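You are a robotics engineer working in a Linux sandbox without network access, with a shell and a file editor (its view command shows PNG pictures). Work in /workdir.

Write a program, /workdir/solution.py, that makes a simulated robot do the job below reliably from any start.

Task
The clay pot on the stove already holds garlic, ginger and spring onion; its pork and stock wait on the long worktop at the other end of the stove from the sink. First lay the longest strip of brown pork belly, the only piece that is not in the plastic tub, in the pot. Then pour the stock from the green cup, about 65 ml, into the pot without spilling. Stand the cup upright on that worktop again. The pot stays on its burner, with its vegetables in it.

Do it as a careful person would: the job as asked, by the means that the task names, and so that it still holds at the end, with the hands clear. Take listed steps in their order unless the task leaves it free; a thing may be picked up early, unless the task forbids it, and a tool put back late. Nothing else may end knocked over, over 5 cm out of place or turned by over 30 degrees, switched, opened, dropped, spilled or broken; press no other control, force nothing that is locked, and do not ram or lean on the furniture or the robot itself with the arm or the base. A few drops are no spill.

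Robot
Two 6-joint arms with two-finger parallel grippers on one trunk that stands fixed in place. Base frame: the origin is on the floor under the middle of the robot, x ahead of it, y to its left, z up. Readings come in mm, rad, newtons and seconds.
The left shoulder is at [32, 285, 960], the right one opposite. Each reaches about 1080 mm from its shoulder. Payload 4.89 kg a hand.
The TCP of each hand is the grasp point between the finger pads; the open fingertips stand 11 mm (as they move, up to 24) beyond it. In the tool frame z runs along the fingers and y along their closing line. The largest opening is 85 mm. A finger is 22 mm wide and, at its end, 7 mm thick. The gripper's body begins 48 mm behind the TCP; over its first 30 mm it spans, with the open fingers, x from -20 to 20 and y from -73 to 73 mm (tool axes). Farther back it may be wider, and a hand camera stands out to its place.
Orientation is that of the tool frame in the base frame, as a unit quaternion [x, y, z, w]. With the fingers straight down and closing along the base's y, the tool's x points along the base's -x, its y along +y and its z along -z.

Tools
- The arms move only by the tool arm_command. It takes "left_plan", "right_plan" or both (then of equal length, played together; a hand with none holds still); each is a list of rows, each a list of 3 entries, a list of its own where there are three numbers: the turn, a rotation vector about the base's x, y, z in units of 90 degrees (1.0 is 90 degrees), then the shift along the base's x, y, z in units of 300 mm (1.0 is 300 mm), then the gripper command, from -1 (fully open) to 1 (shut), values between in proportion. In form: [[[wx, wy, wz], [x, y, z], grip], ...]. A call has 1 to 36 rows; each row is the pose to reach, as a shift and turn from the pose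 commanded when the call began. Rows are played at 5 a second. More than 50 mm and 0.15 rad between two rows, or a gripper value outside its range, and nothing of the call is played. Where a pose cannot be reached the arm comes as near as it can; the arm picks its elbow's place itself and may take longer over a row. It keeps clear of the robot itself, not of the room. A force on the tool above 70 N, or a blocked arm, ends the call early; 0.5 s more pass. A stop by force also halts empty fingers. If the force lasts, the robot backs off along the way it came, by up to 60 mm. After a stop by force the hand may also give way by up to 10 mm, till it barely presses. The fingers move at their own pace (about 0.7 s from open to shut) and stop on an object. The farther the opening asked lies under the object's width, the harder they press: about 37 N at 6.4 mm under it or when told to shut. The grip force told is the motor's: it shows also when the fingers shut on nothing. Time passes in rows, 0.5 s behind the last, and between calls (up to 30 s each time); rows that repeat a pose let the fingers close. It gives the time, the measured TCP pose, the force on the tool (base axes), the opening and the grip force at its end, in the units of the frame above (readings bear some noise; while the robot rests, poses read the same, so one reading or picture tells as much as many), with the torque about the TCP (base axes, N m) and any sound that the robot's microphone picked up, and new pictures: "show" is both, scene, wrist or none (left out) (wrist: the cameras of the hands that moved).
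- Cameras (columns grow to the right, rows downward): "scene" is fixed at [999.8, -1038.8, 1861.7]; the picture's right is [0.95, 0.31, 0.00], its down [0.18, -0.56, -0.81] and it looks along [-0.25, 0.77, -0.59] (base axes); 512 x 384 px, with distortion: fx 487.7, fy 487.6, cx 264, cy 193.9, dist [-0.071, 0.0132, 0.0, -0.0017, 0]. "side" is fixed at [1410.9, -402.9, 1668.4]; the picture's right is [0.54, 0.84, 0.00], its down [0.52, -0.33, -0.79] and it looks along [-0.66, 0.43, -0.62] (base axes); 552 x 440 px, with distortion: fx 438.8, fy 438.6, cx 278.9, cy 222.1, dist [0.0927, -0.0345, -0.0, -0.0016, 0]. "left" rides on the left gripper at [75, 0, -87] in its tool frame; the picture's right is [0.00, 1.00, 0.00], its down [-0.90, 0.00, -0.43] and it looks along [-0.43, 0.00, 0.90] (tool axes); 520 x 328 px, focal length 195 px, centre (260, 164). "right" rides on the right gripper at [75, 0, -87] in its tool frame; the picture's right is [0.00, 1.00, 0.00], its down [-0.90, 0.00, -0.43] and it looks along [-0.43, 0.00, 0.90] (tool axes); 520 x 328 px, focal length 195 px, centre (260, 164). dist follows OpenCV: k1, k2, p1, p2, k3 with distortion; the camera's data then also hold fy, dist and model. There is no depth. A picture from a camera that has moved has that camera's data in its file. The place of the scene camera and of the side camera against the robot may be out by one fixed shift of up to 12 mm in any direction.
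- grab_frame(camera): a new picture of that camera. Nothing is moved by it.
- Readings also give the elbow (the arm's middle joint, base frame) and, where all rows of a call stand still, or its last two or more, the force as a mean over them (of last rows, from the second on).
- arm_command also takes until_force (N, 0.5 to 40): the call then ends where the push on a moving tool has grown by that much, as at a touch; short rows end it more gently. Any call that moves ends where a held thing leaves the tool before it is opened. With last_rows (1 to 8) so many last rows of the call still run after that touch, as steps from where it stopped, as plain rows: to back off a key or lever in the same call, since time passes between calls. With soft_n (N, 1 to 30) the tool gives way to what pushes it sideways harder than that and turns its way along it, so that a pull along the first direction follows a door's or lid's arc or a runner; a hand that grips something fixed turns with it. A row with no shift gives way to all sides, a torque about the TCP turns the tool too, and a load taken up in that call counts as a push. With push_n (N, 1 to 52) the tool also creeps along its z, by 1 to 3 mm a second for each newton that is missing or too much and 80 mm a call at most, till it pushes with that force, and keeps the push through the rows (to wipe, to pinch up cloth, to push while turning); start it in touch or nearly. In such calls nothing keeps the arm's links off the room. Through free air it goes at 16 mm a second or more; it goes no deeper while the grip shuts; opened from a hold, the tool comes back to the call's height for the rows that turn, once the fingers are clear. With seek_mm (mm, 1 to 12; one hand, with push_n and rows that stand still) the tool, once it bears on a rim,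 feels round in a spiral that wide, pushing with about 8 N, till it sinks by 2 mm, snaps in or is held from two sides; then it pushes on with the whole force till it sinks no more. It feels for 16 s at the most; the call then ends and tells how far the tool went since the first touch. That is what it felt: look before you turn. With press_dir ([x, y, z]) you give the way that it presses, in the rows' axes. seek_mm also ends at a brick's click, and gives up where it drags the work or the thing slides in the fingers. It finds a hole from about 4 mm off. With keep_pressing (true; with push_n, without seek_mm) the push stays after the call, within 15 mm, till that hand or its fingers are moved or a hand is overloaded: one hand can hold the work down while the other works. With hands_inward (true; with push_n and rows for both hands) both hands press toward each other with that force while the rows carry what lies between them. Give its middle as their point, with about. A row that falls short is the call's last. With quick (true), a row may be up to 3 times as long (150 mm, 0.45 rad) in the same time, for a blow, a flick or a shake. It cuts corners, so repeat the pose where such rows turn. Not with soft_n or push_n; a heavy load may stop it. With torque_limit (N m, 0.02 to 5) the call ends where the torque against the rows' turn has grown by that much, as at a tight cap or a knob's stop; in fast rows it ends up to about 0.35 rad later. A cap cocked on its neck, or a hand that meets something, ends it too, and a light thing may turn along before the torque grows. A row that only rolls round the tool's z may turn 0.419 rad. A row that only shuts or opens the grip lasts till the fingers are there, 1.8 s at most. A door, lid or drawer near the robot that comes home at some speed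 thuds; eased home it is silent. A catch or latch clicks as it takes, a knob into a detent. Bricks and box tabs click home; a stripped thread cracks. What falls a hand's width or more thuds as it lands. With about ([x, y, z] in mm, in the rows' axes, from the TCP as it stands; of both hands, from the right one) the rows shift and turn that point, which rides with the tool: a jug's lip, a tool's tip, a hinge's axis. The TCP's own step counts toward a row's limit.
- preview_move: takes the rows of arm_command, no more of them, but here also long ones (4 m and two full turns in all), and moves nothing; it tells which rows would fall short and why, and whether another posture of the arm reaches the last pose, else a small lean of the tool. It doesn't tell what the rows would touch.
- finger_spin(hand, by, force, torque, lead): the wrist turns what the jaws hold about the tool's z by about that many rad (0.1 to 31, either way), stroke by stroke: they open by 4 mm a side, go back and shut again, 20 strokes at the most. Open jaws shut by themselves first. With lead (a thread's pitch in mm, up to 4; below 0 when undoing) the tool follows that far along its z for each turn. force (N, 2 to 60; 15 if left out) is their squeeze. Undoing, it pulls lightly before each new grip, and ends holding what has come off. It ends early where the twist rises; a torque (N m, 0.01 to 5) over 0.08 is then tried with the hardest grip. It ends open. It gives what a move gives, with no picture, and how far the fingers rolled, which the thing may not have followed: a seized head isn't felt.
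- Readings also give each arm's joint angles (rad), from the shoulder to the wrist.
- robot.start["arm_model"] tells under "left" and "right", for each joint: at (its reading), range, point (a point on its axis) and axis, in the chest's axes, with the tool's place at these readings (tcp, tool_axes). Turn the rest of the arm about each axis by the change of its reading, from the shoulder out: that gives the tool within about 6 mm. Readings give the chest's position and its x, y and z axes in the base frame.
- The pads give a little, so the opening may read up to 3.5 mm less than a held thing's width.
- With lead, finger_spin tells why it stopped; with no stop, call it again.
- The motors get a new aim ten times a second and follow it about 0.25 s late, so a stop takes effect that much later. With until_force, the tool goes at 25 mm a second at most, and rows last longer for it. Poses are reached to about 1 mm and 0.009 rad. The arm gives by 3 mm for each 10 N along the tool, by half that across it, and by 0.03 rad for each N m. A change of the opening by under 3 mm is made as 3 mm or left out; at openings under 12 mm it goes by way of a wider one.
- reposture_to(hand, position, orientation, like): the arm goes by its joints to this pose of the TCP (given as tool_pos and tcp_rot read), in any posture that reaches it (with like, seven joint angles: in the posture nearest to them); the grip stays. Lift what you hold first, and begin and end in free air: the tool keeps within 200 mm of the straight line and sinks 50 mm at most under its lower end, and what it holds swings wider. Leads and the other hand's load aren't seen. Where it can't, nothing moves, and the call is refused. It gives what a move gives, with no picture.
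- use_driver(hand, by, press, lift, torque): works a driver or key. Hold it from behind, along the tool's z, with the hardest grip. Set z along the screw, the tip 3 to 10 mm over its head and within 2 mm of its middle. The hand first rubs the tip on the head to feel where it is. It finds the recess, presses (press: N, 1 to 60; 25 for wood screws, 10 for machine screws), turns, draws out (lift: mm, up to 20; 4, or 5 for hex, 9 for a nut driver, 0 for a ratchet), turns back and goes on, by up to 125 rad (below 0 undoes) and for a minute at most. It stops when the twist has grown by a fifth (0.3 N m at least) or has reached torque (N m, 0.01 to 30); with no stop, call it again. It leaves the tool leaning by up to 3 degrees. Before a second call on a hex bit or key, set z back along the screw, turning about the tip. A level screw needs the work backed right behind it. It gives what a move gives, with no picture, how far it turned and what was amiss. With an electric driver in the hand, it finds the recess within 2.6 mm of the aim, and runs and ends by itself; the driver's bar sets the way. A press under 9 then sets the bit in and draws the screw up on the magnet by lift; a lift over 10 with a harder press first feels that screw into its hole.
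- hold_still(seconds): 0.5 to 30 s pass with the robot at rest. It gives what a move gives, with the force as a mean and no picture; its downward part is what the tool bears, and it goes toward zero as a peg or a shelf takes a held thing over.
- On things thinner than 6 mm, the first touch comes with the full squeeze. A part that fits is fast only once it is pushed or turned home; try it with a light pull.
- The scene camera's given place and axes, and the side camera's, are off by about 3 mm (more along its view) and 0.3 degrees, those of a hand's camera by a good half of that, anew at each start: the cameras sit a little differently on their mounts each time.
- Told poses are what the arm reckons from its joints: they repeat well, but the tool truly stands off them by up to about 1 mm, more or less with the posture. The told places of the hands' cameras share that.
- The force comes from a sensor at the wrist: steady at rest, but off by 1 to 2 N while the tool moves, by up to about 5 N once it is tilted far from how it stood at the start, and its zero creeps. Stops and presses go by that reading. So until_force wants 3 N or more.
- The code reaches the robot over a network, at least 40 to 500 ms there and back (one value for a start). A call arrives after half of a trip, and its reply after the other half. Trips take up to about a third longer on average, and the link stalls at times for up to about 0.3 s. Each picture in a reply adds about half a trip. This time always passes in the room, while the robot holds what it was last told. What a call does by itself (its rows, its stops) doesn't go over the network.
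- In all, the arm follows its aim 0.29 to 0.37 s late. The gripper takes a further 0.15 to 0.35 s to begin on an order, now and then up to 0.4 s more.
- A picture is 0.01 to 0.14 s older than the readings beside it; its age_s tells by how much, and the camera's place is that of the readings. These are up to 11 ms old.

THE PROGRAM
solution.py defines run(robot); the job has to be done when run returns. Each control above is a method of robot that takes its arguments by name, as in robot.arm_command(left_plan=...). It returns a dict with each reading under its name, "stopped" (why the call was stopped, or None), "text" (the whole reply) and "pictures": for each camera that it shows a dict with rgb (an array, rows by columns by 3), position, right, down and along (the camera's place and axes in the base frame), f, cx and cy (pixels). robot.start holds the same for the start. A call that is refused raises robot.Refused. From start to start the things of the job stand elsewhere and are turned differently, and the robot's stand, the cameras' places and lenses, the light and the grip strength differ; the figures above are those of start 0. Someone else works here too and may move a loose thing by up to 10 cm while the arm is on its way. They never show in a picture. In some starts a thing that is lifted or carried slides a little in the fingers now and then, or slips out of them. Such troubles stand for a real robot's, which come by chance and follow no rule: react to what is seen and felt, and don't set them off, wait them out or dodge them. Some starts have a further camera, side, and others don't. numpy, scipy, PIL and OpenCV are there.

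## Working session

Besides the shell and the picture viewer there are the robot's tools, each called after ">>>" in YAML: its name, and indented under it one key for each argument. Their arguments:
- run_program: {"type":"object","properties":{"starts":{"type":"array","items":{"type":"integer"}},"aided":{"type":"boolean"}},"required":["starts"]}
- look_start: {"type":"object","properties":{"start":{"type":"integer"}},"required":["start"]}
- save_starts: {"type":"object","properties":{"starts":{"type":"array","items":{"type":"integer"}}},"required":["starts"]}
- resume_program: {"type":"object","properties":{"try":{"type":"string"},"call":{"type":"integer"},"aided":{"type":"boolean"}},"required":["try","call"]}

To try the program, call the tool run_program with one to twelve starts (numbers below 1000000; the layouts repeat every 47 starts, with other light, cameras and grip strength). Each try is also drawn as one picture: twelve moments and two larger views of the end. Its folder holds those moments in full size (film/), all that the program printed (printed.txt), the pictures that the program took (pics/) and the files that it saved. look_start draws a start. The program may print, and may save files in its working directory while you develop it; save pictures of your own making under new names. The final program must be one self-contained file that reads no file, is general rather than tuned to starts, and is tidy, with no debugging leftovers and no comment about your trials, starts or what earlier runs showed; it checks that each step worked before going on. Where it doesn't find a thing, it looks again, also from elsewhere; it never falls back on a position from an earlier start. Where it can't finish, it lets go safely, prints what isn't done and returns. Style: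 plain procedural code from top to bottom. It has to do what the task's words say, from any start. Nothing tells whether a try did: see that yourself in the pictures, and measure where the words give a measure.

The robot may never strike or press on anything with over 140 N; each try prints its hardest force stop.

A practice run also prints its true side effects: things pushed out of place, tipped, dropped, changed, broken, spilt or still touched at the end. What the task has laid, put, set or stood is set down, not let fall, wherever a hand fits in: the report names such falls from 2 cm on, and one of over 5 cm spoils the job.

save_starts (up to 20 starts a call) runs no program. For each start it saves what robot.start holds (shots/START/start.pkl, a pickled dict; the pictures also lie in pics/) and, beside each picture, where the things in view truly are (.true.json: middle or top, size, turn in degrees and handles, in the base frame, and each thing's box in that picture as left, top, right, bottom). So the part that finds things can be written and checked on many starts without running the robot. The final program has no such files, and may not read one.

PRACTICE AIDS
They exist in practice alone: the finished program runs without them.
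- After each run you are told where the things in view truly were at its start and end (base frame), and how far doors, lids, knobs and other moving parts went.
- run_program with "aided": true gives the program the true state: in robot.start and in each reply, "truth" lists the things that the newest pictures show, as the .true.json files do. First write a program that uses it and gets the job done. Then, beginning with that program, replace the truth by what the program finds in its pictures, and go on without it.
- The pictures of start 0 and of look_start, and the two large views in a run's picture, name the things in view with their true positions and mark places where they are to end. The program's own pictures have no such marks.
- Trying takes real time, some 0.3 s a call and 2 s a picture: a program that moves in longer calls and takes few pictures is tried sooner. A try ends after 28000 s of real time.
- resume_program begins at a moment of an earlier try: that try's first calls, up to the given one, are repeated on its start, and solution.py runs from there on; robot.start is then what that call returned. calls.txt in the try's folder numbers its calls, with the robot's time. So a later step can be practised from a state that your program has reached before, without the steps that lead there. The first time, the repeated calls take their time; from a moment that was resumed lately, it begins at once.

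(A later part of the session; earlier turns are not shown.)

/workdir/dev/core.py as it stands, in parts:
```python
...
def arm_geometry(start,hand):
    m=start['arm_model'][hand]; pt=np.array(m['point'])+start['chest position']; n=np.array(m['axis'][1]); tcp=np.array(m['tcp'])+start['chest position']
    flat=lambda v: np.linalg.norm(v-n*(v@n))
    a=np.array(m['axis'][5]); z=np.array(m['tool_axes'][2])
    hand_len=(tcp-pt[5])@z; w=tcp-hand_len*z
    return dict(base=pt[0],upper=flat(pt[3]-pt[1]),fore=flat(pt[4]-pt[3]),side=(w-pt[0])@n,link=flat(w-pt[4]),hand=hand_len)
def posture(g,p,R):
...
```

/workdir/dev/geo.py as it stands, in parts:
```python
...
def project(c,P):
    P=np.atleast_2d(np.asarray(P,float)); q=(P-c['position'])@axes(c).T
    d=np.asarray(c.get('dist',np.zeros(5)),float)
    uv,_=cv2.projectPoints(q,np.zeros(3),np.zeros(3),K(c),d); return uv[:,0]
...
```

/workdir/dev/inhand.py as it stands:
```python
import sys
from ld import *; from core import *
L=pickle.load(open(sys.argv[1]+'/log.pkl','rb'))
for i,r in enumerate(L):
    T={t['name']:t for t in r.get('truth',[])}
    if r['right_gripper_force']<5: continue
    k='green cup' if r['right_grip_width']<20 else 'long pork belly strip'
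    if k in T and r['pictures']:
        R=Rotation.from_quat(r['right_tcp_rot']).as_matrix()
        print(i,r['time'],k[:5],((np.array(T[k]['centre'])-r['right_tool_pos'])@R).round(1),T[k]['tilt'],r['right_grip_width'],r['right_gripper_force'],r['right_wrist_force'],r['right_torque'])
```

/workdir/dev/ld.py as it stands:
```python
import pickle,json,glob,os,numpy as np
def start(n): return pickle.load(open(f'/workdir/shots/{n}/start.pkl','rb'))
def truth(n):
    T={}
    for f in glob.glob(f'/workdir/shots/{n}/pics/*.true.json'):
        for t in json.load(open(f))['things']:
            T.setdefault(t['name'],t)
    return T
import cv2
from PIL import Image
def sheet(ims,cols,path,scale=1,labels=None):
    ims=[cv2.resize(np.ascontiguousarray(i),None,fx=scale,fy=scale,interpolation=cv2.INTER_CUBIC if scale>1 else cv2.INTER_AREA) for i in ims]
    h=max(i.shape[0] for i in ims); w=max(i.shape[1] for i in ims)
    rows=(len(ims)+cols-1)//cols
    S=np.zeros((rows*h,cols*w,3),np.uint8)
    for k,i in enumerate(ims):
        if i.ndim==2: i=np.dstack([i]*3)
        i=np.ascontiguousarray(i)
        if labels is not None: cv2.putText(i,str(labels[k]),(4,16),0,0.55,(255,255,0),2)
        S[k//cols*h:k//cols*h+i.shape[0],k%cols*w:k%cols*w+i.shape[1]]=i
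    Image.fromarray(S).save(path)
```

```bash
cd /workdir/dev; python3 - <<'E'
from ld import *; from core import *
np.set_printoptions(precision=0,suppress=True)
g=arm_geometry(start(2),'right')
L=pickle.load(open('../runs/007_start2/log.pkl','rb'))
for i in range(19,27):
    r=L[i]; T={t['name']:t for t in r.get('truth',[])}
    o=posture(g,np.array(r['right_tool_pos']),Rotation.from_quat(r['right_tcp_rot']).as_matrix())
    print(i,r['time'],T.get('clay pot',{}).get('centre'),'wrist1-pot',o[3]-[742,248,0],r['right_wrist_force'])
E
for n in 1 2 3 4 5 6; do echo $n; python3 inhand.py ../runs/007_start$n | cut -d' ' -f2- | sed 's/\].*\[.*\[.*/]/' | tr -s ' ' | sed 's/green//;s/long//' | tr '\n' ' '; echo; done; ls ../runs/007_start2/film; python3 -c "
from ld import *
import glob
F=sorted(glob.glob('../runs/007_start2/film/*'))
sheet([np.array(Image.open(f).convert('RGB')) for f in F[7:10]],3,'/tmp/a.png',1)"
```

```text
19 61.4 [742.0, 248.0, 993.0] wrist1-pot [ -80. -347. 1256.] [-0.6, -0.2, -2.2]
20 63.6 [742.0, 248.0, 993.0] wrist1-pot [ -56. -326. 1226.] [0.0, -0.6, -1.9]
21 66.7 [742.0, 248.0, 993.0] wrist1-pot [-104. -246. 1240.] [0.5, -0.4, -3.3]
22 71.7 [742.0, 248.0, 993.0] wrist1-pot [-155. -153. 1172.] [0.8, -1.8, -2.0]
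23 75.9 [752.0, 256.0, 1017.0] wrist1-pot [-168.  -70. 1049.] [0.2, -2.0, -2.4]
24 78.5 [750.0, 263.0, 1022.0] wrist1-pot [-163.  -72. 1041.] [-0.3, -2.5, -1.9]
25 83.6 [783.0, 276.0, 993.0] wrist1-pot [ -53. -327. 1220.] [-0.7, -0.6, -0.7]
26 85.4 [783.0, 276.0, 993.0] wrist1-pot [ -80. -348. 1256.] [-0.3, 0.2, -1.4]
1
16.0  [42.2 1.4 47. ] 18.4  [21.4 4.2 69.6] 23.6  [-141.8 484.6 118.8] 27.7  [-179.4 474.6 -22.4] 33.4  [-152.9 474.4 -57.6] 45.8  [-17.9 -51.3 28.9] 47.4  [-18.8 -50.9 29.7] 49.8  [-19.5 -51.1 29.8] 53.6  [-19.1 -50.7 29.9] 58.4  [-18.9 -50.8 30. ] 61.2  [-18.5 -51.4 32.6] 63.2  [-18.6 -51.6 32.1] 66.0  [-18.1 -51.2 32. ] 70.8  [-18. -51. 31.3] 74.7  [-17.9 -51. 31.4] 77.0  [-17.6 -51.1 31.3] 81.8  [-18.6 -51.5 31.9] 83.6  [-19. -50.6 32.4] 85.6  [-19. -50.8 32.3] 91.1  [ -5.4 -55.9 18.8] 92.5  [ -9.6 -55.3 22.8] 
2
12.5  [-1.2 -0.9 14.7] 14.4  [-0.9 -0.8 15.4] 20.9  [-1.3 1.2 18. ] 25.4  [-1.8 1.1 18.4] 29.3  [-1.5 1. 18.1] 44.7  [-20. -50.7 27.9] 46.6  [-20.6 -49.3 28.7] 49.2  [-20.2 -49.4 29. ] 53.3  [-20.5 -49.7 29.3] 58.3  [-20.2 -49.7 30.1] 61.4  [-20.3 -49.7 29.2] 63.6  [-20.4 -49.4 29.8] 66.7  [-20.4 -49.7 30.3] 71.7  [-21.3 -50.4 30.3] 75.9  [-20.3 -52. 30.1] 78.5  [-20.5 -51.4 29.5] 83.6  [-19.4 -49.9 32.1] 85.4  [-18.5 -50.1 31.9] 87.8  [-18.9 -50. 31.8] 94.0  [-19. -50.1 31.8] 96.9  [-18.5 -50.1 31.9] 
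3
16.3  [-1.2 0.1 15.2] 18.2  [-0.7 0.8 15.2] 25.1  [-1.1 0.2 15.1] 29.8  [-1.7 0.7 14.6] 33.8  [-1.2 1. 15.6] 53.4  [-19.6 -51.3 28. ] 55.3  [-20.6 -49.6 29.3] 58.0  [-20. -49.8 29.3] 62.1  [-19.3 -50.3 29. ] 67.2  [-19.5 -50. 29.7] 70.3  [-19.8 -49.3 29.4] 72.6  [-20.4 -49.6 29.2] 75.8  [-20.1 -50.6 29.2] 80.9  [-20.1 -51.6 29.3] 85.0  [-19.4 -51.8 29.1] 87.7  [-18.6 -52. 28.7] 92.8  [-19.6 -50.3 29.5] 94.7  [-19.7 -50.6 29.5] 97.0  [-19.9 -50. 29.4] 103.4  [-19.4 -50.6 29.5] 106.8  [-19.3 -50.3 28.8] 
4
13.6  [-1.3 0.2 14.7] 15.3  [-1.8 -0.2 14.8] 22.2  [-1.9 0.3 17.6] 26.5  [-1.8 0.6 18.6] 30.1  [-1.7 0.3 18.4] 48.8  [-19. -51.4 28.6] 50.5  [-20.2 -50.6 30.5] 52.9  [-20.1 -50.6 30.3] 56.9  [-19. -50.5 30.2] 61.7  [-19.2 -50.5 34.1] 64.6  [-19.8 -51. 34.6] 66.8  [-19.2 -50.8 35.1] 69.6  [-19.9 -50.4 34.7] 74.5  [-18.9 -51.3 36.2] 78.4  [-19.5 -51.3 35.8] 80.9  [-19.5 -51.5 35.9] 85.8  [-19.5 -51.7 39.1] 87.5  [-19.2 -51.7 39.1] 89.6  [-20.6 -52.3 41.4] 95.6  [-20.4 -52. 43.2] 97.3  [-20.1 -52.5 42.7] 
5
14.8  [-0.8 -0.7 14.6] 16.4  [-0.7 -0.4 15.7] 21.7  [-0.1 -1.3 15.4] 25.8  [ 0.8 -1.5 15.3] 30.0  [ 0.6 -1.4 15.4] 47.8  [-17.3 -53.9 29.3] 49.4  [-17.9 -52.3 30.4] 51.8  [-17.6 -52.2 30.6] 55.6  [-19.3 -51.8 30.8] 60.4  [-19.5 -51.9 30.8] 63.2  [-19.1 -52.5 31. ] 65.2  [-17.9 -52.3 31.1] 68.0  [-18.1 -51.1 31. ] 72.9  [-17.4 -49.6 32.7] 76.7  [-17.2 -48.8 34.2] 79.1  [-17.2 -49. 34.3] 83.8  [-16.4 -52.4 33.7] 85.4  [-15.8 -52.5 37.9] 87.4  [-16.5 -53.1 37.6] 92.3  [-16.4 -52.1 38. ] 94.6  [-16.2 -52.9 37.5] 
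6
14.3  [ 0.1 -0.4 15.4] 16.2  [-0.5 -0.6 15.7] 22.2  [-0.9 0.1 17.1] 26.8  [-1.3 0.2 17.6] 30.7  [-1.6 0.6 16.7] 44.3  [-19.1 -51.2 28.4] 46.3  [-21. -50.8 30.2] 48.9  [-20.5 -50.6 30.1] 53.0  [-19.8 -50.9 32.9] 58.2  [-20.1 -51.2 33.1] 61.2  [-20.6 -50.7 33.1] 63.5  [-20. -51. 32.9] 66.5  [-20.1 -51.2 33. ] 71.6  [-20.2 -50.9 33.3] 75.8  [-19.5 -51.8 32.6] 78.5  [-19.5 -52.1 32.7] 83.7  [-19.7 -50.9 33. ] 85.6  [-19.9 -50.8 32.9] 87.8  [-20.1 -50.8 33. ] 93.5  [-19.9 -51.2 32.1] 96.2  [-20.1 -51.6 32.9] 
00_0s.png
01_5s.png
02_21s.png
03_29s.png
04_43s.png
05_49s.png
06_64s.png
07_72s.png
08_84s.png
09_92s.png
10_103s.png
11_103s.png
```

View /tmp/a.png

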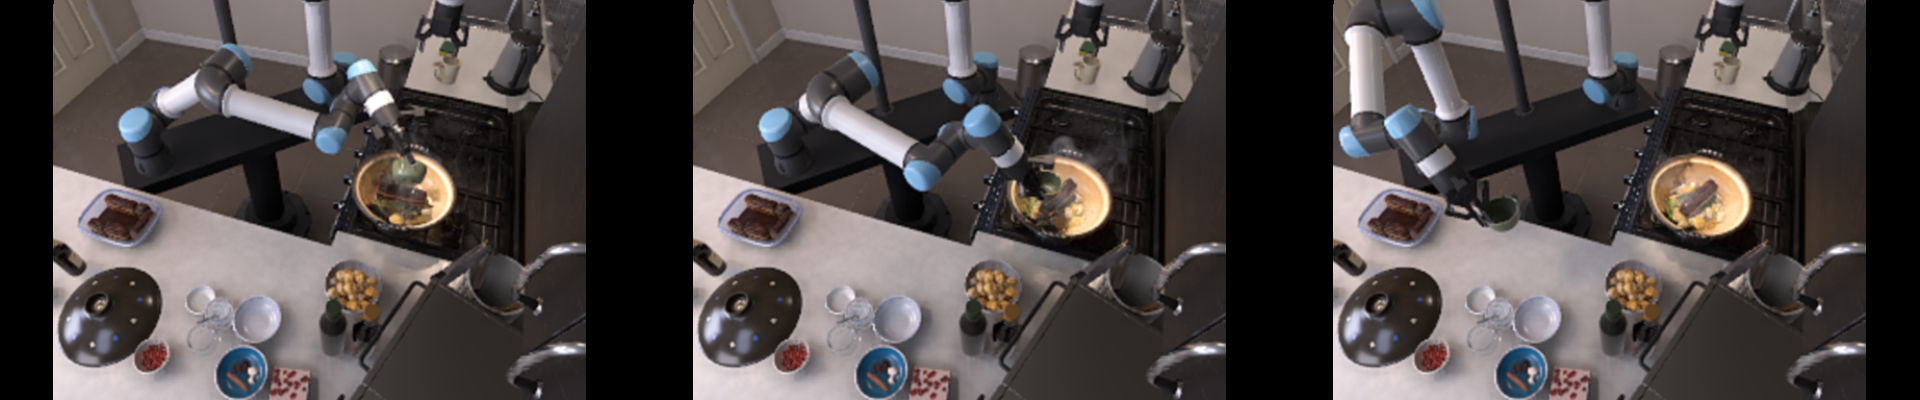

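```bash
cd /workdir/dev
python3 - <<'E'
from ld import *; from geo import *
ims=[start(n)['pictures']['right']['rgb'] for n in range(0,60)]
st=[]
for n,im in enumerate(ims):
    c=start(n)['pictures']['right']; W=np.array(truth(n)['worktop']['top'])
    P=W+np.array([[-80,130,0],[-60,170,0],[-40,200,0],[-10,220,0],[-30,120,0]])
    uv=project(c,P).astype(int); uv=uv[(uv[:,0]>3)&(uv[:,0]<516)&(uv[:,1]>3)&(uv[:,1]<324)]
    col=np.median([im[v-2:v+3,u-2:u+3].reshape(-1,3).mean(0) for u,v in uv],0)
    g=cv2.cvtColor(im,cv2.COLOR_RGB2GRAY).astype(float); noise=np.median(abs(g-cv2.GaussianBlur(g,(0,0),1)))
    st.append((n,*col.round(),round(np.log(col[0]/col[1]),2),round(np.log(col[1]/col[2]),2),round(noise,2)))
st=np.array(st); np.set_printoptions(suppress=True)
print(st.min(0),np.median(st,0),st.max(0),sep='\n')
ns=[int(st[np.argsort(st[:,k])[j],0]) for k in (2,4,5) for j in (3,-2)]
sheet([ims[n] for n in ns],3,'/tmp/a.png',1,ns)
E
```

```text
[  0.   142.   137.   150.     0.01  -0.11   0.69]
[ 29.5  211.   190.5  187.5    0.08   0.04   1.15]
[ 59.   255.   249.   244.     0.18   0.1    1.97]
```

View /tmp/a.png

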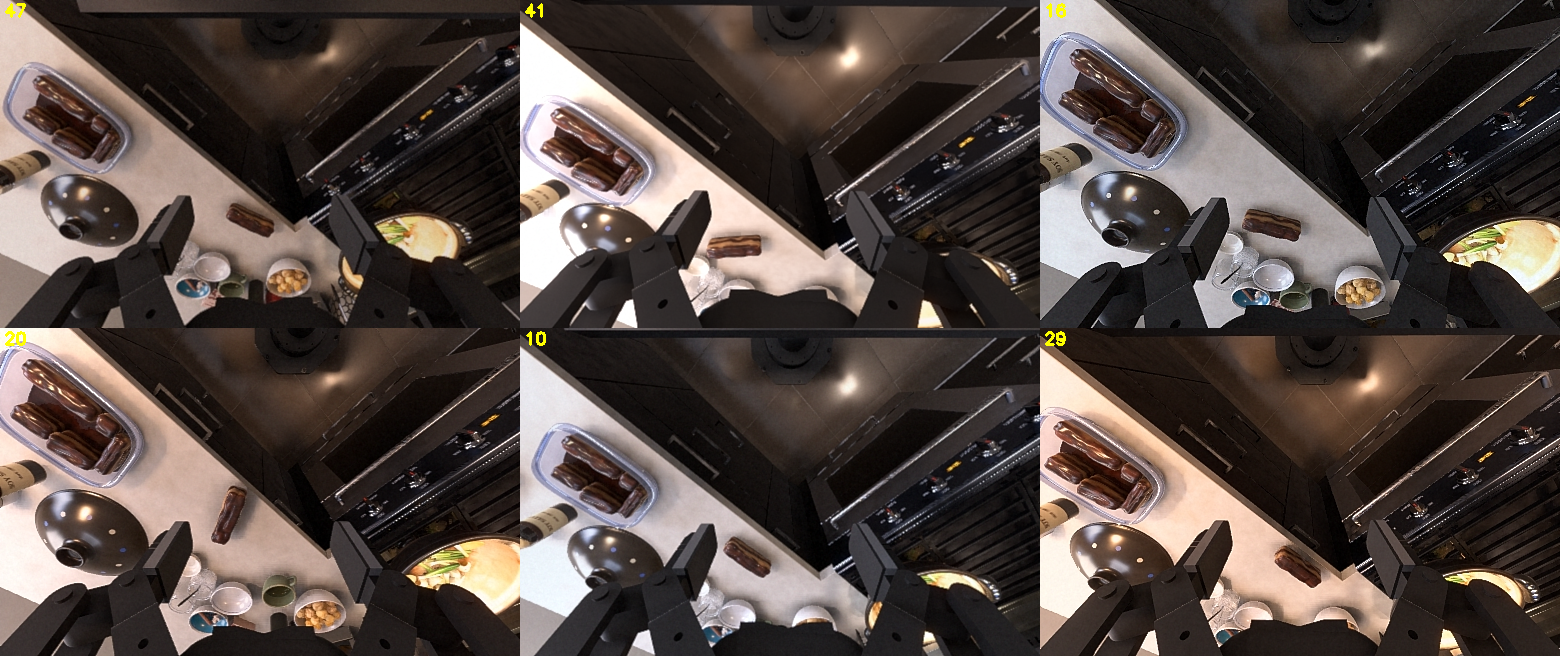

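```bash
cd /workdir/dev; cat > p_base.py <<'E'
"""Lay the pork strip in the clay pot, pour the stock after it and stand the cup back on the worktop.

The right arm does the work, leaning outward for reach, with its camera above the fingers.
The cup is wider than the jaws, so it is pinched by its wall. Lengths are mm, angles degrees.
"""
import itertools

import cv2
import numpy as np
from scipy.optimize import minimize
from scipy.spatial.transform import Rotation

# Measures of the kitchen and of the things in it.
TOP_Z = 910.0
PORK_SIZE = np.array([150.0, 42.0, 48.0])
CUP_RADIUS, CUP_HEIGHT, CUP_FLARE = 46.5, 51.0, 5.0
CUP_PROFILE = [(46.5, 0), (46, -11), (45, -21), (42.5, -31), (38, -41), (31, -49)]
HANDLE_REACH = 71.0
POT_RADIUS, POT_MOUTH, POT_RIM_Z, POT_FLOOR_Z = 155.0, 147.0, 1047.0, 950.0
POT_PROFILE = [(0, 950), (95, 955), (115, 973), (135, 1016), (148, 1030), (150, 1047)]

UP = np.array([0.0, 0.0, 1.0])


class Unfinished(Exception):
    """The job cannot go on; the text says why."""


# ---------------------------------------------------------------- geometry

def turn(axis, angle):
    return Rotation.from_rotvec(np.multiply.outer(np.radians(angle), axis)).as_matrix()


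def yaw(angle):
    return turn(UP, angle)


def heading(angle):
    return yaw(angle)[..., 0]


def bearing(v):
    return np.degrees(np.arctan2(v[1], v[0]))


def wrap(angle, period=360):
    return (angle + period / 2) % period - period / 2


def at_height(p, z):
    return np.array([p[0], p[1], z], float)


def gap(a, b):
    """Distance seen from above."""
    return np.linalg.norm(np.asarray(a)[..., :2] - np.asarray(b)[..., :2], axis=-1)


def circle(radius, z, count=48):
    return radius * heading(np.arange(count) * 360 / count) + z * UP


def corners(xs, ys, zs):
    return np.array(list(itertools.product(xs, ys, zs)), float)


def leaning(azimuth, lean):
    """Tool axes with the fingers leaning from straight down toward the azimuth, the camera on top."""
    return yaw(azimuth) @ turn([0, 1, 0], -lean) @ np.diag([1.0, -1.0, -1.0])


def hand_parts(opening):
    """Convex parts of a gripper in its tool frame: the two fingers with their links, and the palm."""
    half = opening / 2
    finger = corners((-11, 11), (half, half + 9), (-25, 24 - 13 * (opening / 85) ** 2))
    knuckle = corners((-20, 20), (max(half - 8, 0), half + 24), (-22, -40))
    links = np.vstack([knuckle, corners((-20, 20), (0, 73), (-78,)), corners((-20, 20), (55 + half / 2,), (-52,))])
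    mirror = np.array([1, -1, 1])
    return [finger, finger * mirror, links, links * mirror, corners((-25, 25), (-38, 38), (-78, -48))]

E
cat > p_see.py <<'E'

# ---------------------------------------------------------------- seeing

def project(view, points):
    """Pixel positions and depths of base-frame points."""
    q = (points - view["position"]) @ np.array([view["right"], view["down"], view["along"]]).T
    depth = q[..., 2]
    x, y = q[..., 0] / np.maximum(depth, 1), q[..., 1] / np.maximum(depth, 1)
    k1, k2, p1, p2, k3 = view.get("dist", np.zeros(5))
    r2 = np.minimum(x * x + y * y, 1.0)
    gain = 1 + r2 * (k1 + r2 * (k2 + r2 * k3))
    u = x * gain + 2 * p1 * x * y + p2 * (r2 + 2 * x * x)
    v = y * gain + 2 * p2 * x * y + p1 * (r2 + 2 * y * y)
    return np.stack([view["cx"] + view["f"] * u, view["cy"] + view.get("fy", view["f"]) * v], -1), depth


def silhouette(view, points, shape):
    """Mask of the convex hull of the points in the picture, with soft edges."""
    mask = np.zeros(shape, np.uint8)
    hull = cv2.convexHull(np.clip(project(view, points)[0], -2000, 2000).astype(np.float32))
    cv2.fillConvexPoly(mask, np.round(hull * 16).astype(np.int32), 255, cv2.LINE_AA, 4)
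    return mask.astype(np.float32) / 255


def white_of(rgb):
    """Colour of the bright, nearly grey pixels: the worktop under this camera's cast and exposure."""
    pixels = rgb.reshape(-1, 3).astype(float) + 6
    grey = pixels[(pixels.max(1) < 1.4 * pixels.min(1)) & (pixels.max(1) < 258)]
    return np.median(grey[grey[:, 1] > 0.7 * np.percentile(grey[:, 1], 97)], axis=0)


def make_view(reply, camera, white=None):
    """A picture with its camera's data and, per pixel, how much it looks like each thing (-1 to 1)."""
    view = dict(reply["pictures"][camera])
    rgb = cv2.GaussianBlur(view["rgb"].astype(np.float32), (0, 0), 0.8) + 6
    own = white_of(view["rgb"])
    view["white"] = own if white is None else white
    clipped = np.clip((rgb.max(2) - 245) / 14, 0, 1)
    red = np.log(rgb[..., 0] / rgb[..., 1]) - np.log(view["white"][0] / view["white"][1]) * (1 - clipped)
    yellow = np.log(rgb[..., 1] / rgb[..., 2]) - np.log(view["white"][1] / view["white"][2]) * (1 - clipped)
    light = rgb[..., 1] / own[1]
    seen = np.ones(light.shape, np.float32)
    if camera in ("left", "right"):
        place, axes = tool_pose(reply, camera)
        for part in hand_parts(reply[camera + "_grip_width"]):
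            seen *= 1 - silhouette(view, place + part @ axes.T, seen.shape)
        seen = cv2.erode(seen, np.ones((5, 5), np.uint8))

    def all_of(*margins):
        return np.clip(np.minimum.reduce(margins), -1, 1).astype(np.float32) * seen

    grain = cv2.GaussianBlur(np.log(light).astype(np.float32), (0, 0), 1.0)
    slope = np.hypot(*np.gradient(grain))
    view["seen"] = seen
    view["brown"] = all_of((red + 0.25 * np.clip(0.4 - light, 0, 1) - 0.17) / 0.08, (0.8 - light) / 0.15)
    view["green"] = all_of((-red - 0.06 + 0.25 * np.clip(yellow, 0, 0.3)) / 0.04, (yellow + 0.02) / 0.04, (0.7 + red) / 0.1)
    view["clay"] = all_of((rgb[..., 0] / np.percentile(rgb[..., 0], 99) - 0.4) / 0.12,
                          (red + yellow + 0.25 * clipped - 0.25) / 0.1)
    view["pale"] = all_of((light - 0.45) / 0.1, (0.2 - abs(red)) / 0.05, (0.22 - abs(yellow)) / 0.05)
    view["bare"] = all_of(view["pale"], (0.035 - slope) / 0.01)
    return view


def from_above(view, layer, centre, half, step):
    """A layer of the view laid onto the level plane through the centre; also the cells' places."""
    ticks = np.arange(-half, half + step / 2, step)
    cells = centre + np.stack(np.meshgrid(ticks, ticks, [0.0], indexing="ij"), -1)[:, :, 0]
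    pixels, depth = project(view, cells)
    pixels[depth < 20] = -10
    return cv2.remap(view[layer], pixels.astype(np.float32), None, cv2.INTER_LINEAR), cells


def stencil(step, half, test):
    """Averaging kernel over the cells (x, y) that pass the test."""
    ticks = np.arange(-(half // step), half // step + 1) * step
    mask = test(*np.meshgrid(ticks, ticks, indexing="ij")).astype(np.float32)
    return mask / mask.sum()


def ring(step, inner, outer):
    return stencil(step, outer, lambda x, y: (np.hypot(x, y) >= inner) & (np.hypot(x, y) <= outer))


def mean_under(grid, kernel):
    return cv2.filter2D(grid, -1, kernel, borderType=cv2.BORDER_CONSTANT)


def fit_outline(view, layer, shape_at, steps):
    """Parameters, about zero, for which the silhouette of shape_at(parameters) best covers the layer."""
    def misfit(x):
        return -float((silhouette(view, shape_at(x), view[layer].shape) * view[layer]).sum())

    x = np.zeros(len(steps))
    for scale in (1.0, 0.3):
        simplex = x + np.vstack([np.zeros(len(steps)), np.diag(steps) * scale])
        x = minimize(misfit, x, method="Nelder-Mead",
                     options={"initial_simplex": simplex, "xatol": 0.15, "fatol": 2, "maxfev": 200}).x
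    return x


def agreement(view, layer, shape, margin=12):
    """Share of the shape in sight, and the share of the layer's colour inside it and in a band around it."""
    inside = silhouette(view, shape, view[layer].shape)
    wider = np.vstack([shape + offset for offset in circle(margin, 0, 8)])
    band = (silhouette(view, wider, inside.shape) - inside).clip(0, 1) * view["seen"]
    area = cv2.contourArea(cv2.convexHull(project(view, shape)[0].astype(np.float32)))
    inside = inside * view["seen"]
    hits = view[layer] > 0
    return inside.sum() / max(area, 1), inside[hits].sum() / (inside.sum() + 1), band[hits].sum() / (band.sum() + 1)


def pork_shape(place, angle):
    length, width, height = PORK_SIZE / 2
    outline = np.vstack([corners((-length + 8, length - 8), (-width, width), (-height + 3, height - 4)),
                         corners((-length, length), (-width + 8, width - 8), (-height + 3, height - 4))])
    return place + outline @ yaw(angle).T


def find_pork(view, near, radius, z=TOP_Z + PORK_SIZE[2] / 2, ground="pale"):
    """Middle and direction of a brown strip of the right size that lies by itself on that ground."""
    step = 4
    brown, cells = from_above(view, "brown", at_height(near, z + 10), radius + 120, step)
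    around, _ = from_above(view, ground, at_height(near, z + 10), radius + 120, step)
    best = (0.0, None, None)
    for angle in range(0, 180, 10):
        def box(x, y, length, width):
            c, s = heading(angle)[:2]
            return (abs(x * c + y * s) <= length) & (abs(y * c - x * s) <= width)

        core = mean_under(brown, stencil(step, 76, lambda x, y: box(x, y, 72, 18)))
        border = stencil(step, 120, lambda x, y: box(x, y, 102, 52) & ~box(x, y, 88, 36))
        score = np.minimum(core + 0.15, mean_under(around, border) + 0.45) + 0.3 * core
        score[gap(cells, near) > radius] = -1
        if score.max() > best[0]:
            best = (score.max(), cells.reshape(-1, 3)[score.argmax()], angle)
    if best[0] < 0.4:
        return None
    place, angle = at_height(best[1], z), best[2]
    x = fit_outline(view, "brown", lambda x: pork_shape(place + [x[0], x[1], 0], angle + x[2]), [5, 5, 5])
    place, angle = place + [x[0], x[1], 0], angle + x[2]
    in_sight, inside, outside = agreement(view, "brown", pork_shape(place, angle))
    return (place, angle) if in_sight > 0.7 and inside > 0.65 and outside < 0.35 else None


def cup_shape(rim, axes=np.eye(3)):
    return rim + np.vstack([circle(radius, z) for radius, z in CUP_PROFILE]) @ axes.T


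def find_cup(view, near, radius):
    """Middle of the rim of a green cup of the right size that stands on the worktop."""
    step = 3
    green, cells = from_above(view, "green", at_height(near, TOP_Z + CUP_HEIGHT - 10), radius + 80, step)
    score = mean_under(green, ring(step, 0, 44)) - mean_under(green, ring(step, 58, 75))
    score[gap(cells, near) > radius] = -1
    if score.max() < 0.9:
        return None
    rim = at_height(cells.reshape(-1, 3)[score.argmax()], TOP_Z + CUP_HEIGHT)
    x = fit_outline(view, "green", lambda x: cup_shape(rim + [x[0], x[1], 0]), [4, 4])
    rim = rim + [x[0], x[1], 0]
    in_sight, inside, outside = agreement(view, "green", cup_shape(rim))
    return rim if in_sight > 0.7 and inside > 0.7 and outside < 0.4 else None


def find_handle(view, rim):
    """Direction of the cup's handle: a narrow green ridge that stands out from the cup's outline."""
    beside = view["seen"] * (1 - silhouette(view, cup_shape(rim), view["seen"].shape))
    loop = np.array([[r, 0, z] for r, z in ((52, -12), (57, -12), (62, -13), (66, -18), (67, -24), (65, -30), (60, -35), (54, -37))])
    angles = np.arange(0, 360, 2)
    pixels = project(view, rim + np.einsum("aij,pj->api", yaw(angles), loop))[0].astype(np.float32)
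    green = cv2.remap((view["green"] + 1) / 2 * beside, pixels, None, cv2.INTER_LINEAR)
    ridge = (green - np.maximum(np.roll(green, 7, 0), np.roll(green, -7, 0))).clip(0, 1).sum(1)
    ridge = ridge + np.roll(ridge, 1) + np.roll(ridge, -1)
    return angles[ridge.argmax()] if ridge.max() > 2.5 else None


def find_pot(view, near, radius):
    """Middle of the rim of the pot: a wide disc of pale clay with a dark edge."""
    step = 5
    clay, cells = from_above(view, "clay", at_height(near, POT_RIM_Z), radius + 190, step)
    score = mean_under(clay, ring(step, 100, POT_MOUTH)) - mean_under(clay, ring(step, POT_RADIUS, 185))
    score[gap(cells, near) > radius] = -1
    if score.max() < 0.7:
        return None
    rim = cells.reshape(-1, 3)[score.argmax()]
    x = fit_outline(view, "clay", lambda x: rim + circle(POT_MOUTH, 0) + [x[0], x[1], 0], [5, 5])
    rim = rim + [x[0], x[1], 0]
    in_sight, inside, outside = agreement(view, "clay", rim + circle(POT_MOUTH, 0), 25)
    return rim if in_sight > 0.5 and inside > 0.5 and outside < 0.3 else None


def tool_pose(reply, hand="right"):
    return np.array(reply[hand + "_tool_pos"], float), Rotation.from_quat(reply[hand + "_tcp_rot"]).as_matrix()

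E
cat p_base.py p_see.py > see.py; python3 - <<'E'
from ld import *; from see import *
L=pickle.load(open('../runs/006_start1/log.pkl','rb'))
ims=[]
for r,c in ((L[1],'right'),(L[12],'right'),(L[20],'right'),(start(20),'right'),(start(41),'scene')):
    v=make_view(r,c,white_of(L[1]['pictures']['right']['rgb']) if r['time']>0 else None)
    f=lambda a:((a+1)*127).astype(np.uint8)
    ims+=[v['rgb'],np.dstack([f(v['brown']),f(v['green']),f(v['bare'])]),np.dstack([f(v['clay']),f(v['clay']),f(v['pale'])])]
sheet(ims,3,'/tmp/a.png',.75)
E
```

```text
(no output)
```

View /tmp/a.png

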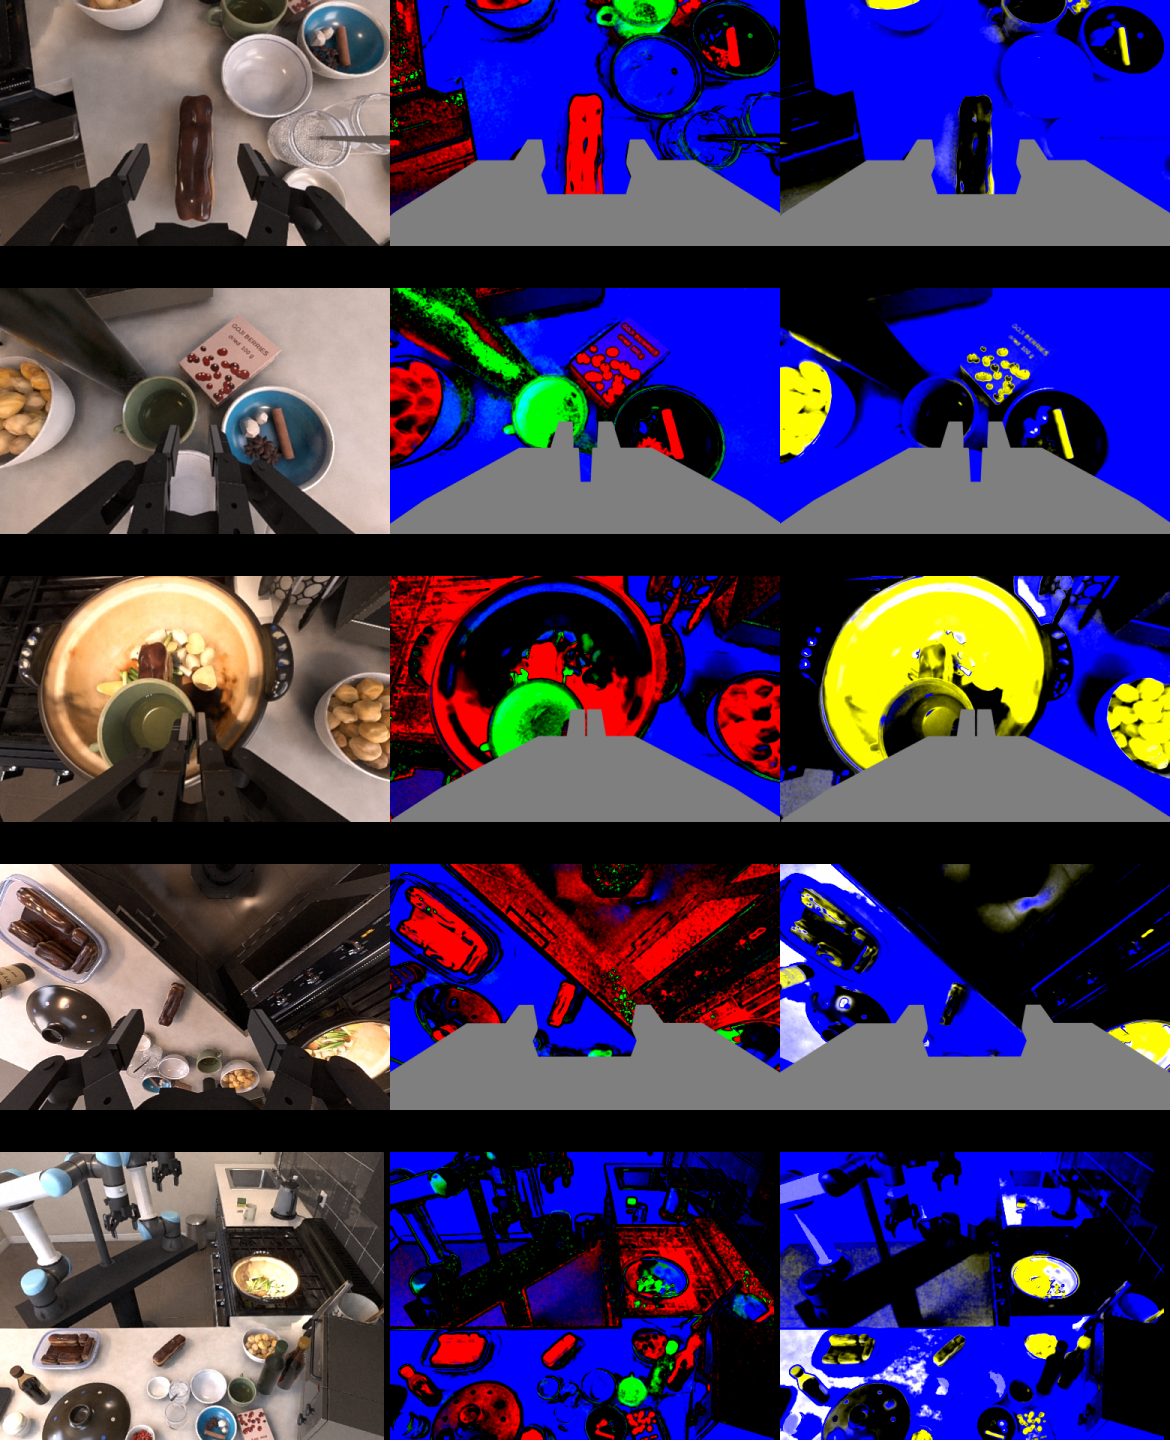

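```bash
cd /workdir/dev; python3 - <<'E'
s=open('p_base.py').read()
a=s.index('    half = opening / 2')
s=s[:a]+'''    half, tip = opening / 2, 24 - 13 * (opening / 85) ** 2
    finger = corners((-11, 11), (half, half + 8), (tip - 38, tip))
    inner = np.vstack([corners((-20, 20), (half + 2, half + 19), (tip - 40,)), corners((-20, 20), (5, 22), (-78,))])
    outer = np.vstack([corners((-14, 14), (half + 4, half + 30), (tip - 46,)), corners((-14, 14), (30, 73), (-78,))])
    side = [finger, inner, outer]
    return side + [part * [1, -1, 1] for part in side] + [corners((-22, 22), (-38, 38), (-78, -64))]

'''
open('p_base.py','w').write(s)
E
cat p_base.py p_see.py > see.py; cat > t5.py <<'E'
from ld import *; from see import *
import time
L=pickle.load(open('../runs/006_start1/log.pkl','rb'))
ims=[]
for r in (start(41),L[1],L[4],L[12],L[15],L[11]):
    v=make_view(r,'right'); im=(255*(v['rgb']/255.)**.6).astype(np.uint8)
    cv2.drawContours(im,cv2.findContours((v['seen']<.5).astype(np.uint8),cv2.RETR_LIST,cv2.CHAIN_APPROX_NONE)[0],-1,(255,0,0),1); ims.append(im[150:])
sheet(ims,3,'/tmp/a.png',1)
near=np.array([650,-200,0.])
for cam in ('scene','side','right','left'):
    E={'pork':[],'cup':[],'pot':[]}; t0=time.time()
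    for n in range(0,60):
        s=start(n); T=truth(n)
        if cam not in s['pictures']: continue
        v=make_view(s,cam)
        k=find_pot(v,np.array([650,0,0.]),650); E['pot'].append(gap(k,T['clay pot']['centre']) if k is not None else np.nan)
        if cam=='left': continue
        p=find_pork(v,near,500); E['pork'].append(gap(p[0],T['long pork belly strip']['centre']) if p else np.nan)
        c=find_cup(v,near,500); t=T['green cup']; E['cup'].append(gap(c,t['centre']-12*heading(t['yaw'])) if c is not None else np.nan)
    for k,e in E.items():
        e=np.array(e)
        if len(e): print(cam,k,'missed',np.flatnonzero(np.isnan(e)) if np.isnan(e).sum()<15 else np.isnan(e).sum(),'median',np.nanmedian(e).round(1),'bad',[(int(i),int(e[i])) for i in np.flatnonzero(e>20)])
    print(time.time()-t0)
E
python3 t5.py 2>&1 | grep -v Warn
```

```text
  if len(e): print(cam,k,'missed',np.flatnonzero(np.isnan(e)) if np.isnan(e).sum()<15 else np.isnan(e).sum(),'median',np.nanmedian(e).round(1),'bad',[(int(i),int(e[i])) for i in np.flatnonzero(e>20)])
scene pork missed [ 1 14 15 17 29 37 40 47] median 11.4 bad [(0, 20), (18, 20)]
scene cup missed [] median 7.0 bad []
scene pot missed [32] median 16.0 bad [(5, 20), (9, 26), (12, 31), (14, 21), (16, 24), (19, 20), (28, 27), (30, 21), (31, 30), (34, 29), (35, 27), (39, 20), (40, 26), (42, 20), (43, 29), (44, 27), (46, 26), (47, 21), (51, 26), (52, 21), (53, 25), (58, 22)]
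25.106933116912842
side pork missed [ 5  7 14 18 19 23 26 40 47 51] median 10.7 bad [(49, 369)]
side cup missed [ 7 10 19 47 49 51] median 8.0 bad [(41, 20)]
side pot missed [15 29 32 41] median 14.5 bad [(8, 23), (16, 23), (17, 20), (21, 30), (31, 29), (37, 22), (39, 20), (40, 26), (42, 25), (44, 28), (45, 26), (54, 20), (58, 23), (59, 29)]
26.315543174743652
right pork missed 16 median 4.4 bad []
right cup missed 49 median 6.9 bad []
right pot missed 60 median nan bad []
21.70698118209839
left pot missed 24 median 19.7 bad [(0, 23), (5, 27), (6, 20), (17, 22), (18, 22), (25, 24), (27, 21), (28, 25), (30, 23), (31, 20), (32, 20), (35, 25), (41, 23), (45, 24), (53, 23), (56, 23), (57, 25), (58, 23)]
3.7683794498443604
```

View /tmp/a.png

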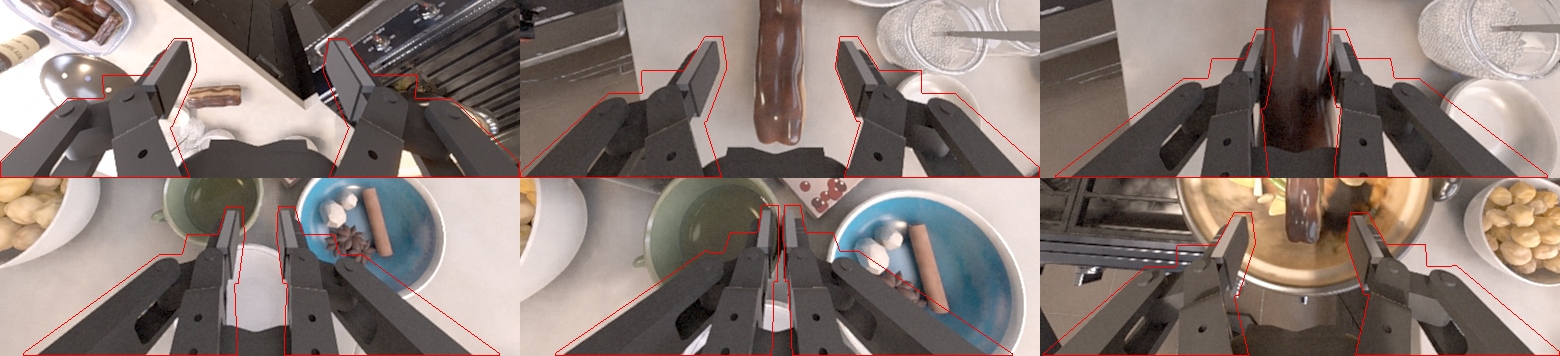

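```bash
cd /workdir/dev; sed -i 's/(tip - 40,)/(tip - 46,)/; s/(half + 4, half + 30), (tip - 46,)/(half + 4, half + 30), (tip - 50,)/; s/(-38, 38), (-78, -64)/(-38, 38), (-78, -53)/' p_base.py; cat p_base.py p_see.py > see.py; cat > t6.py <<'E'
from ld import *; from see import *
L4=pickle.load(open('../runs/004_start0/log.pkl','rb')); L6=pickle.load(open('../runs/006_start1/log.pkl','rb')); L3=pickle.load(open('../runs/007_start3/log.pkl','rb'))
ims=[]
for r,c,k in ((L4[9],'left',[743,247]),(L6[6],'right',[813,318]),(L6[11],'right',[813,318]),(L3[6],'right',[778,283]),(L3[18],'right',[778,283]),(L3[19],'right',[778,283])):
    v=make_view(r,c); k=at_height(k,1047)
    x=fit_outline(v,'clay',lambda x:k+circle(147+x[0],0)+[x[1],x[2],0],[4,4,4]); p=find_pot(v,k,200)
    print(x.round(1),v['position'][2],None if p is None else (p-k).round(1))
    im=v['rgb'].copy(); im[...,2]=np.where(v['clay']>0,255,im[...,2])
    for rr,col in ((147,(0,255,0)),(155,(255,0,0))):
        for u in project(v,k+circle(rr,0))[0]: cv2.circle(im,tuple(np.round(u).astype(int).tolist()),1,col,-1)
    ims.append(im)
sheet(ims,3,'/tmp/a.png')
E
python3 t6.py
```

```text
[-11.7 -11.7   3. ] 1288.1 [-0.7 -2.   0. ]
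[-13.1  -7.   -5.6] 1230.9 [2.9 6.9 0. ]
[-12.1  -3.   -1.3] 1246.0 [4.6 7.5 0. ]
[-14.1  -6.1  -2.9] 1230.6 [12.2  8.5  0. ]
[-12.6  -4.7  -9.6] 1245.8 [10.1  3.2  0. ]
[-14.6   1.4  -3.6] 1240.5 [ -9.3 -16.3   0. ]
```

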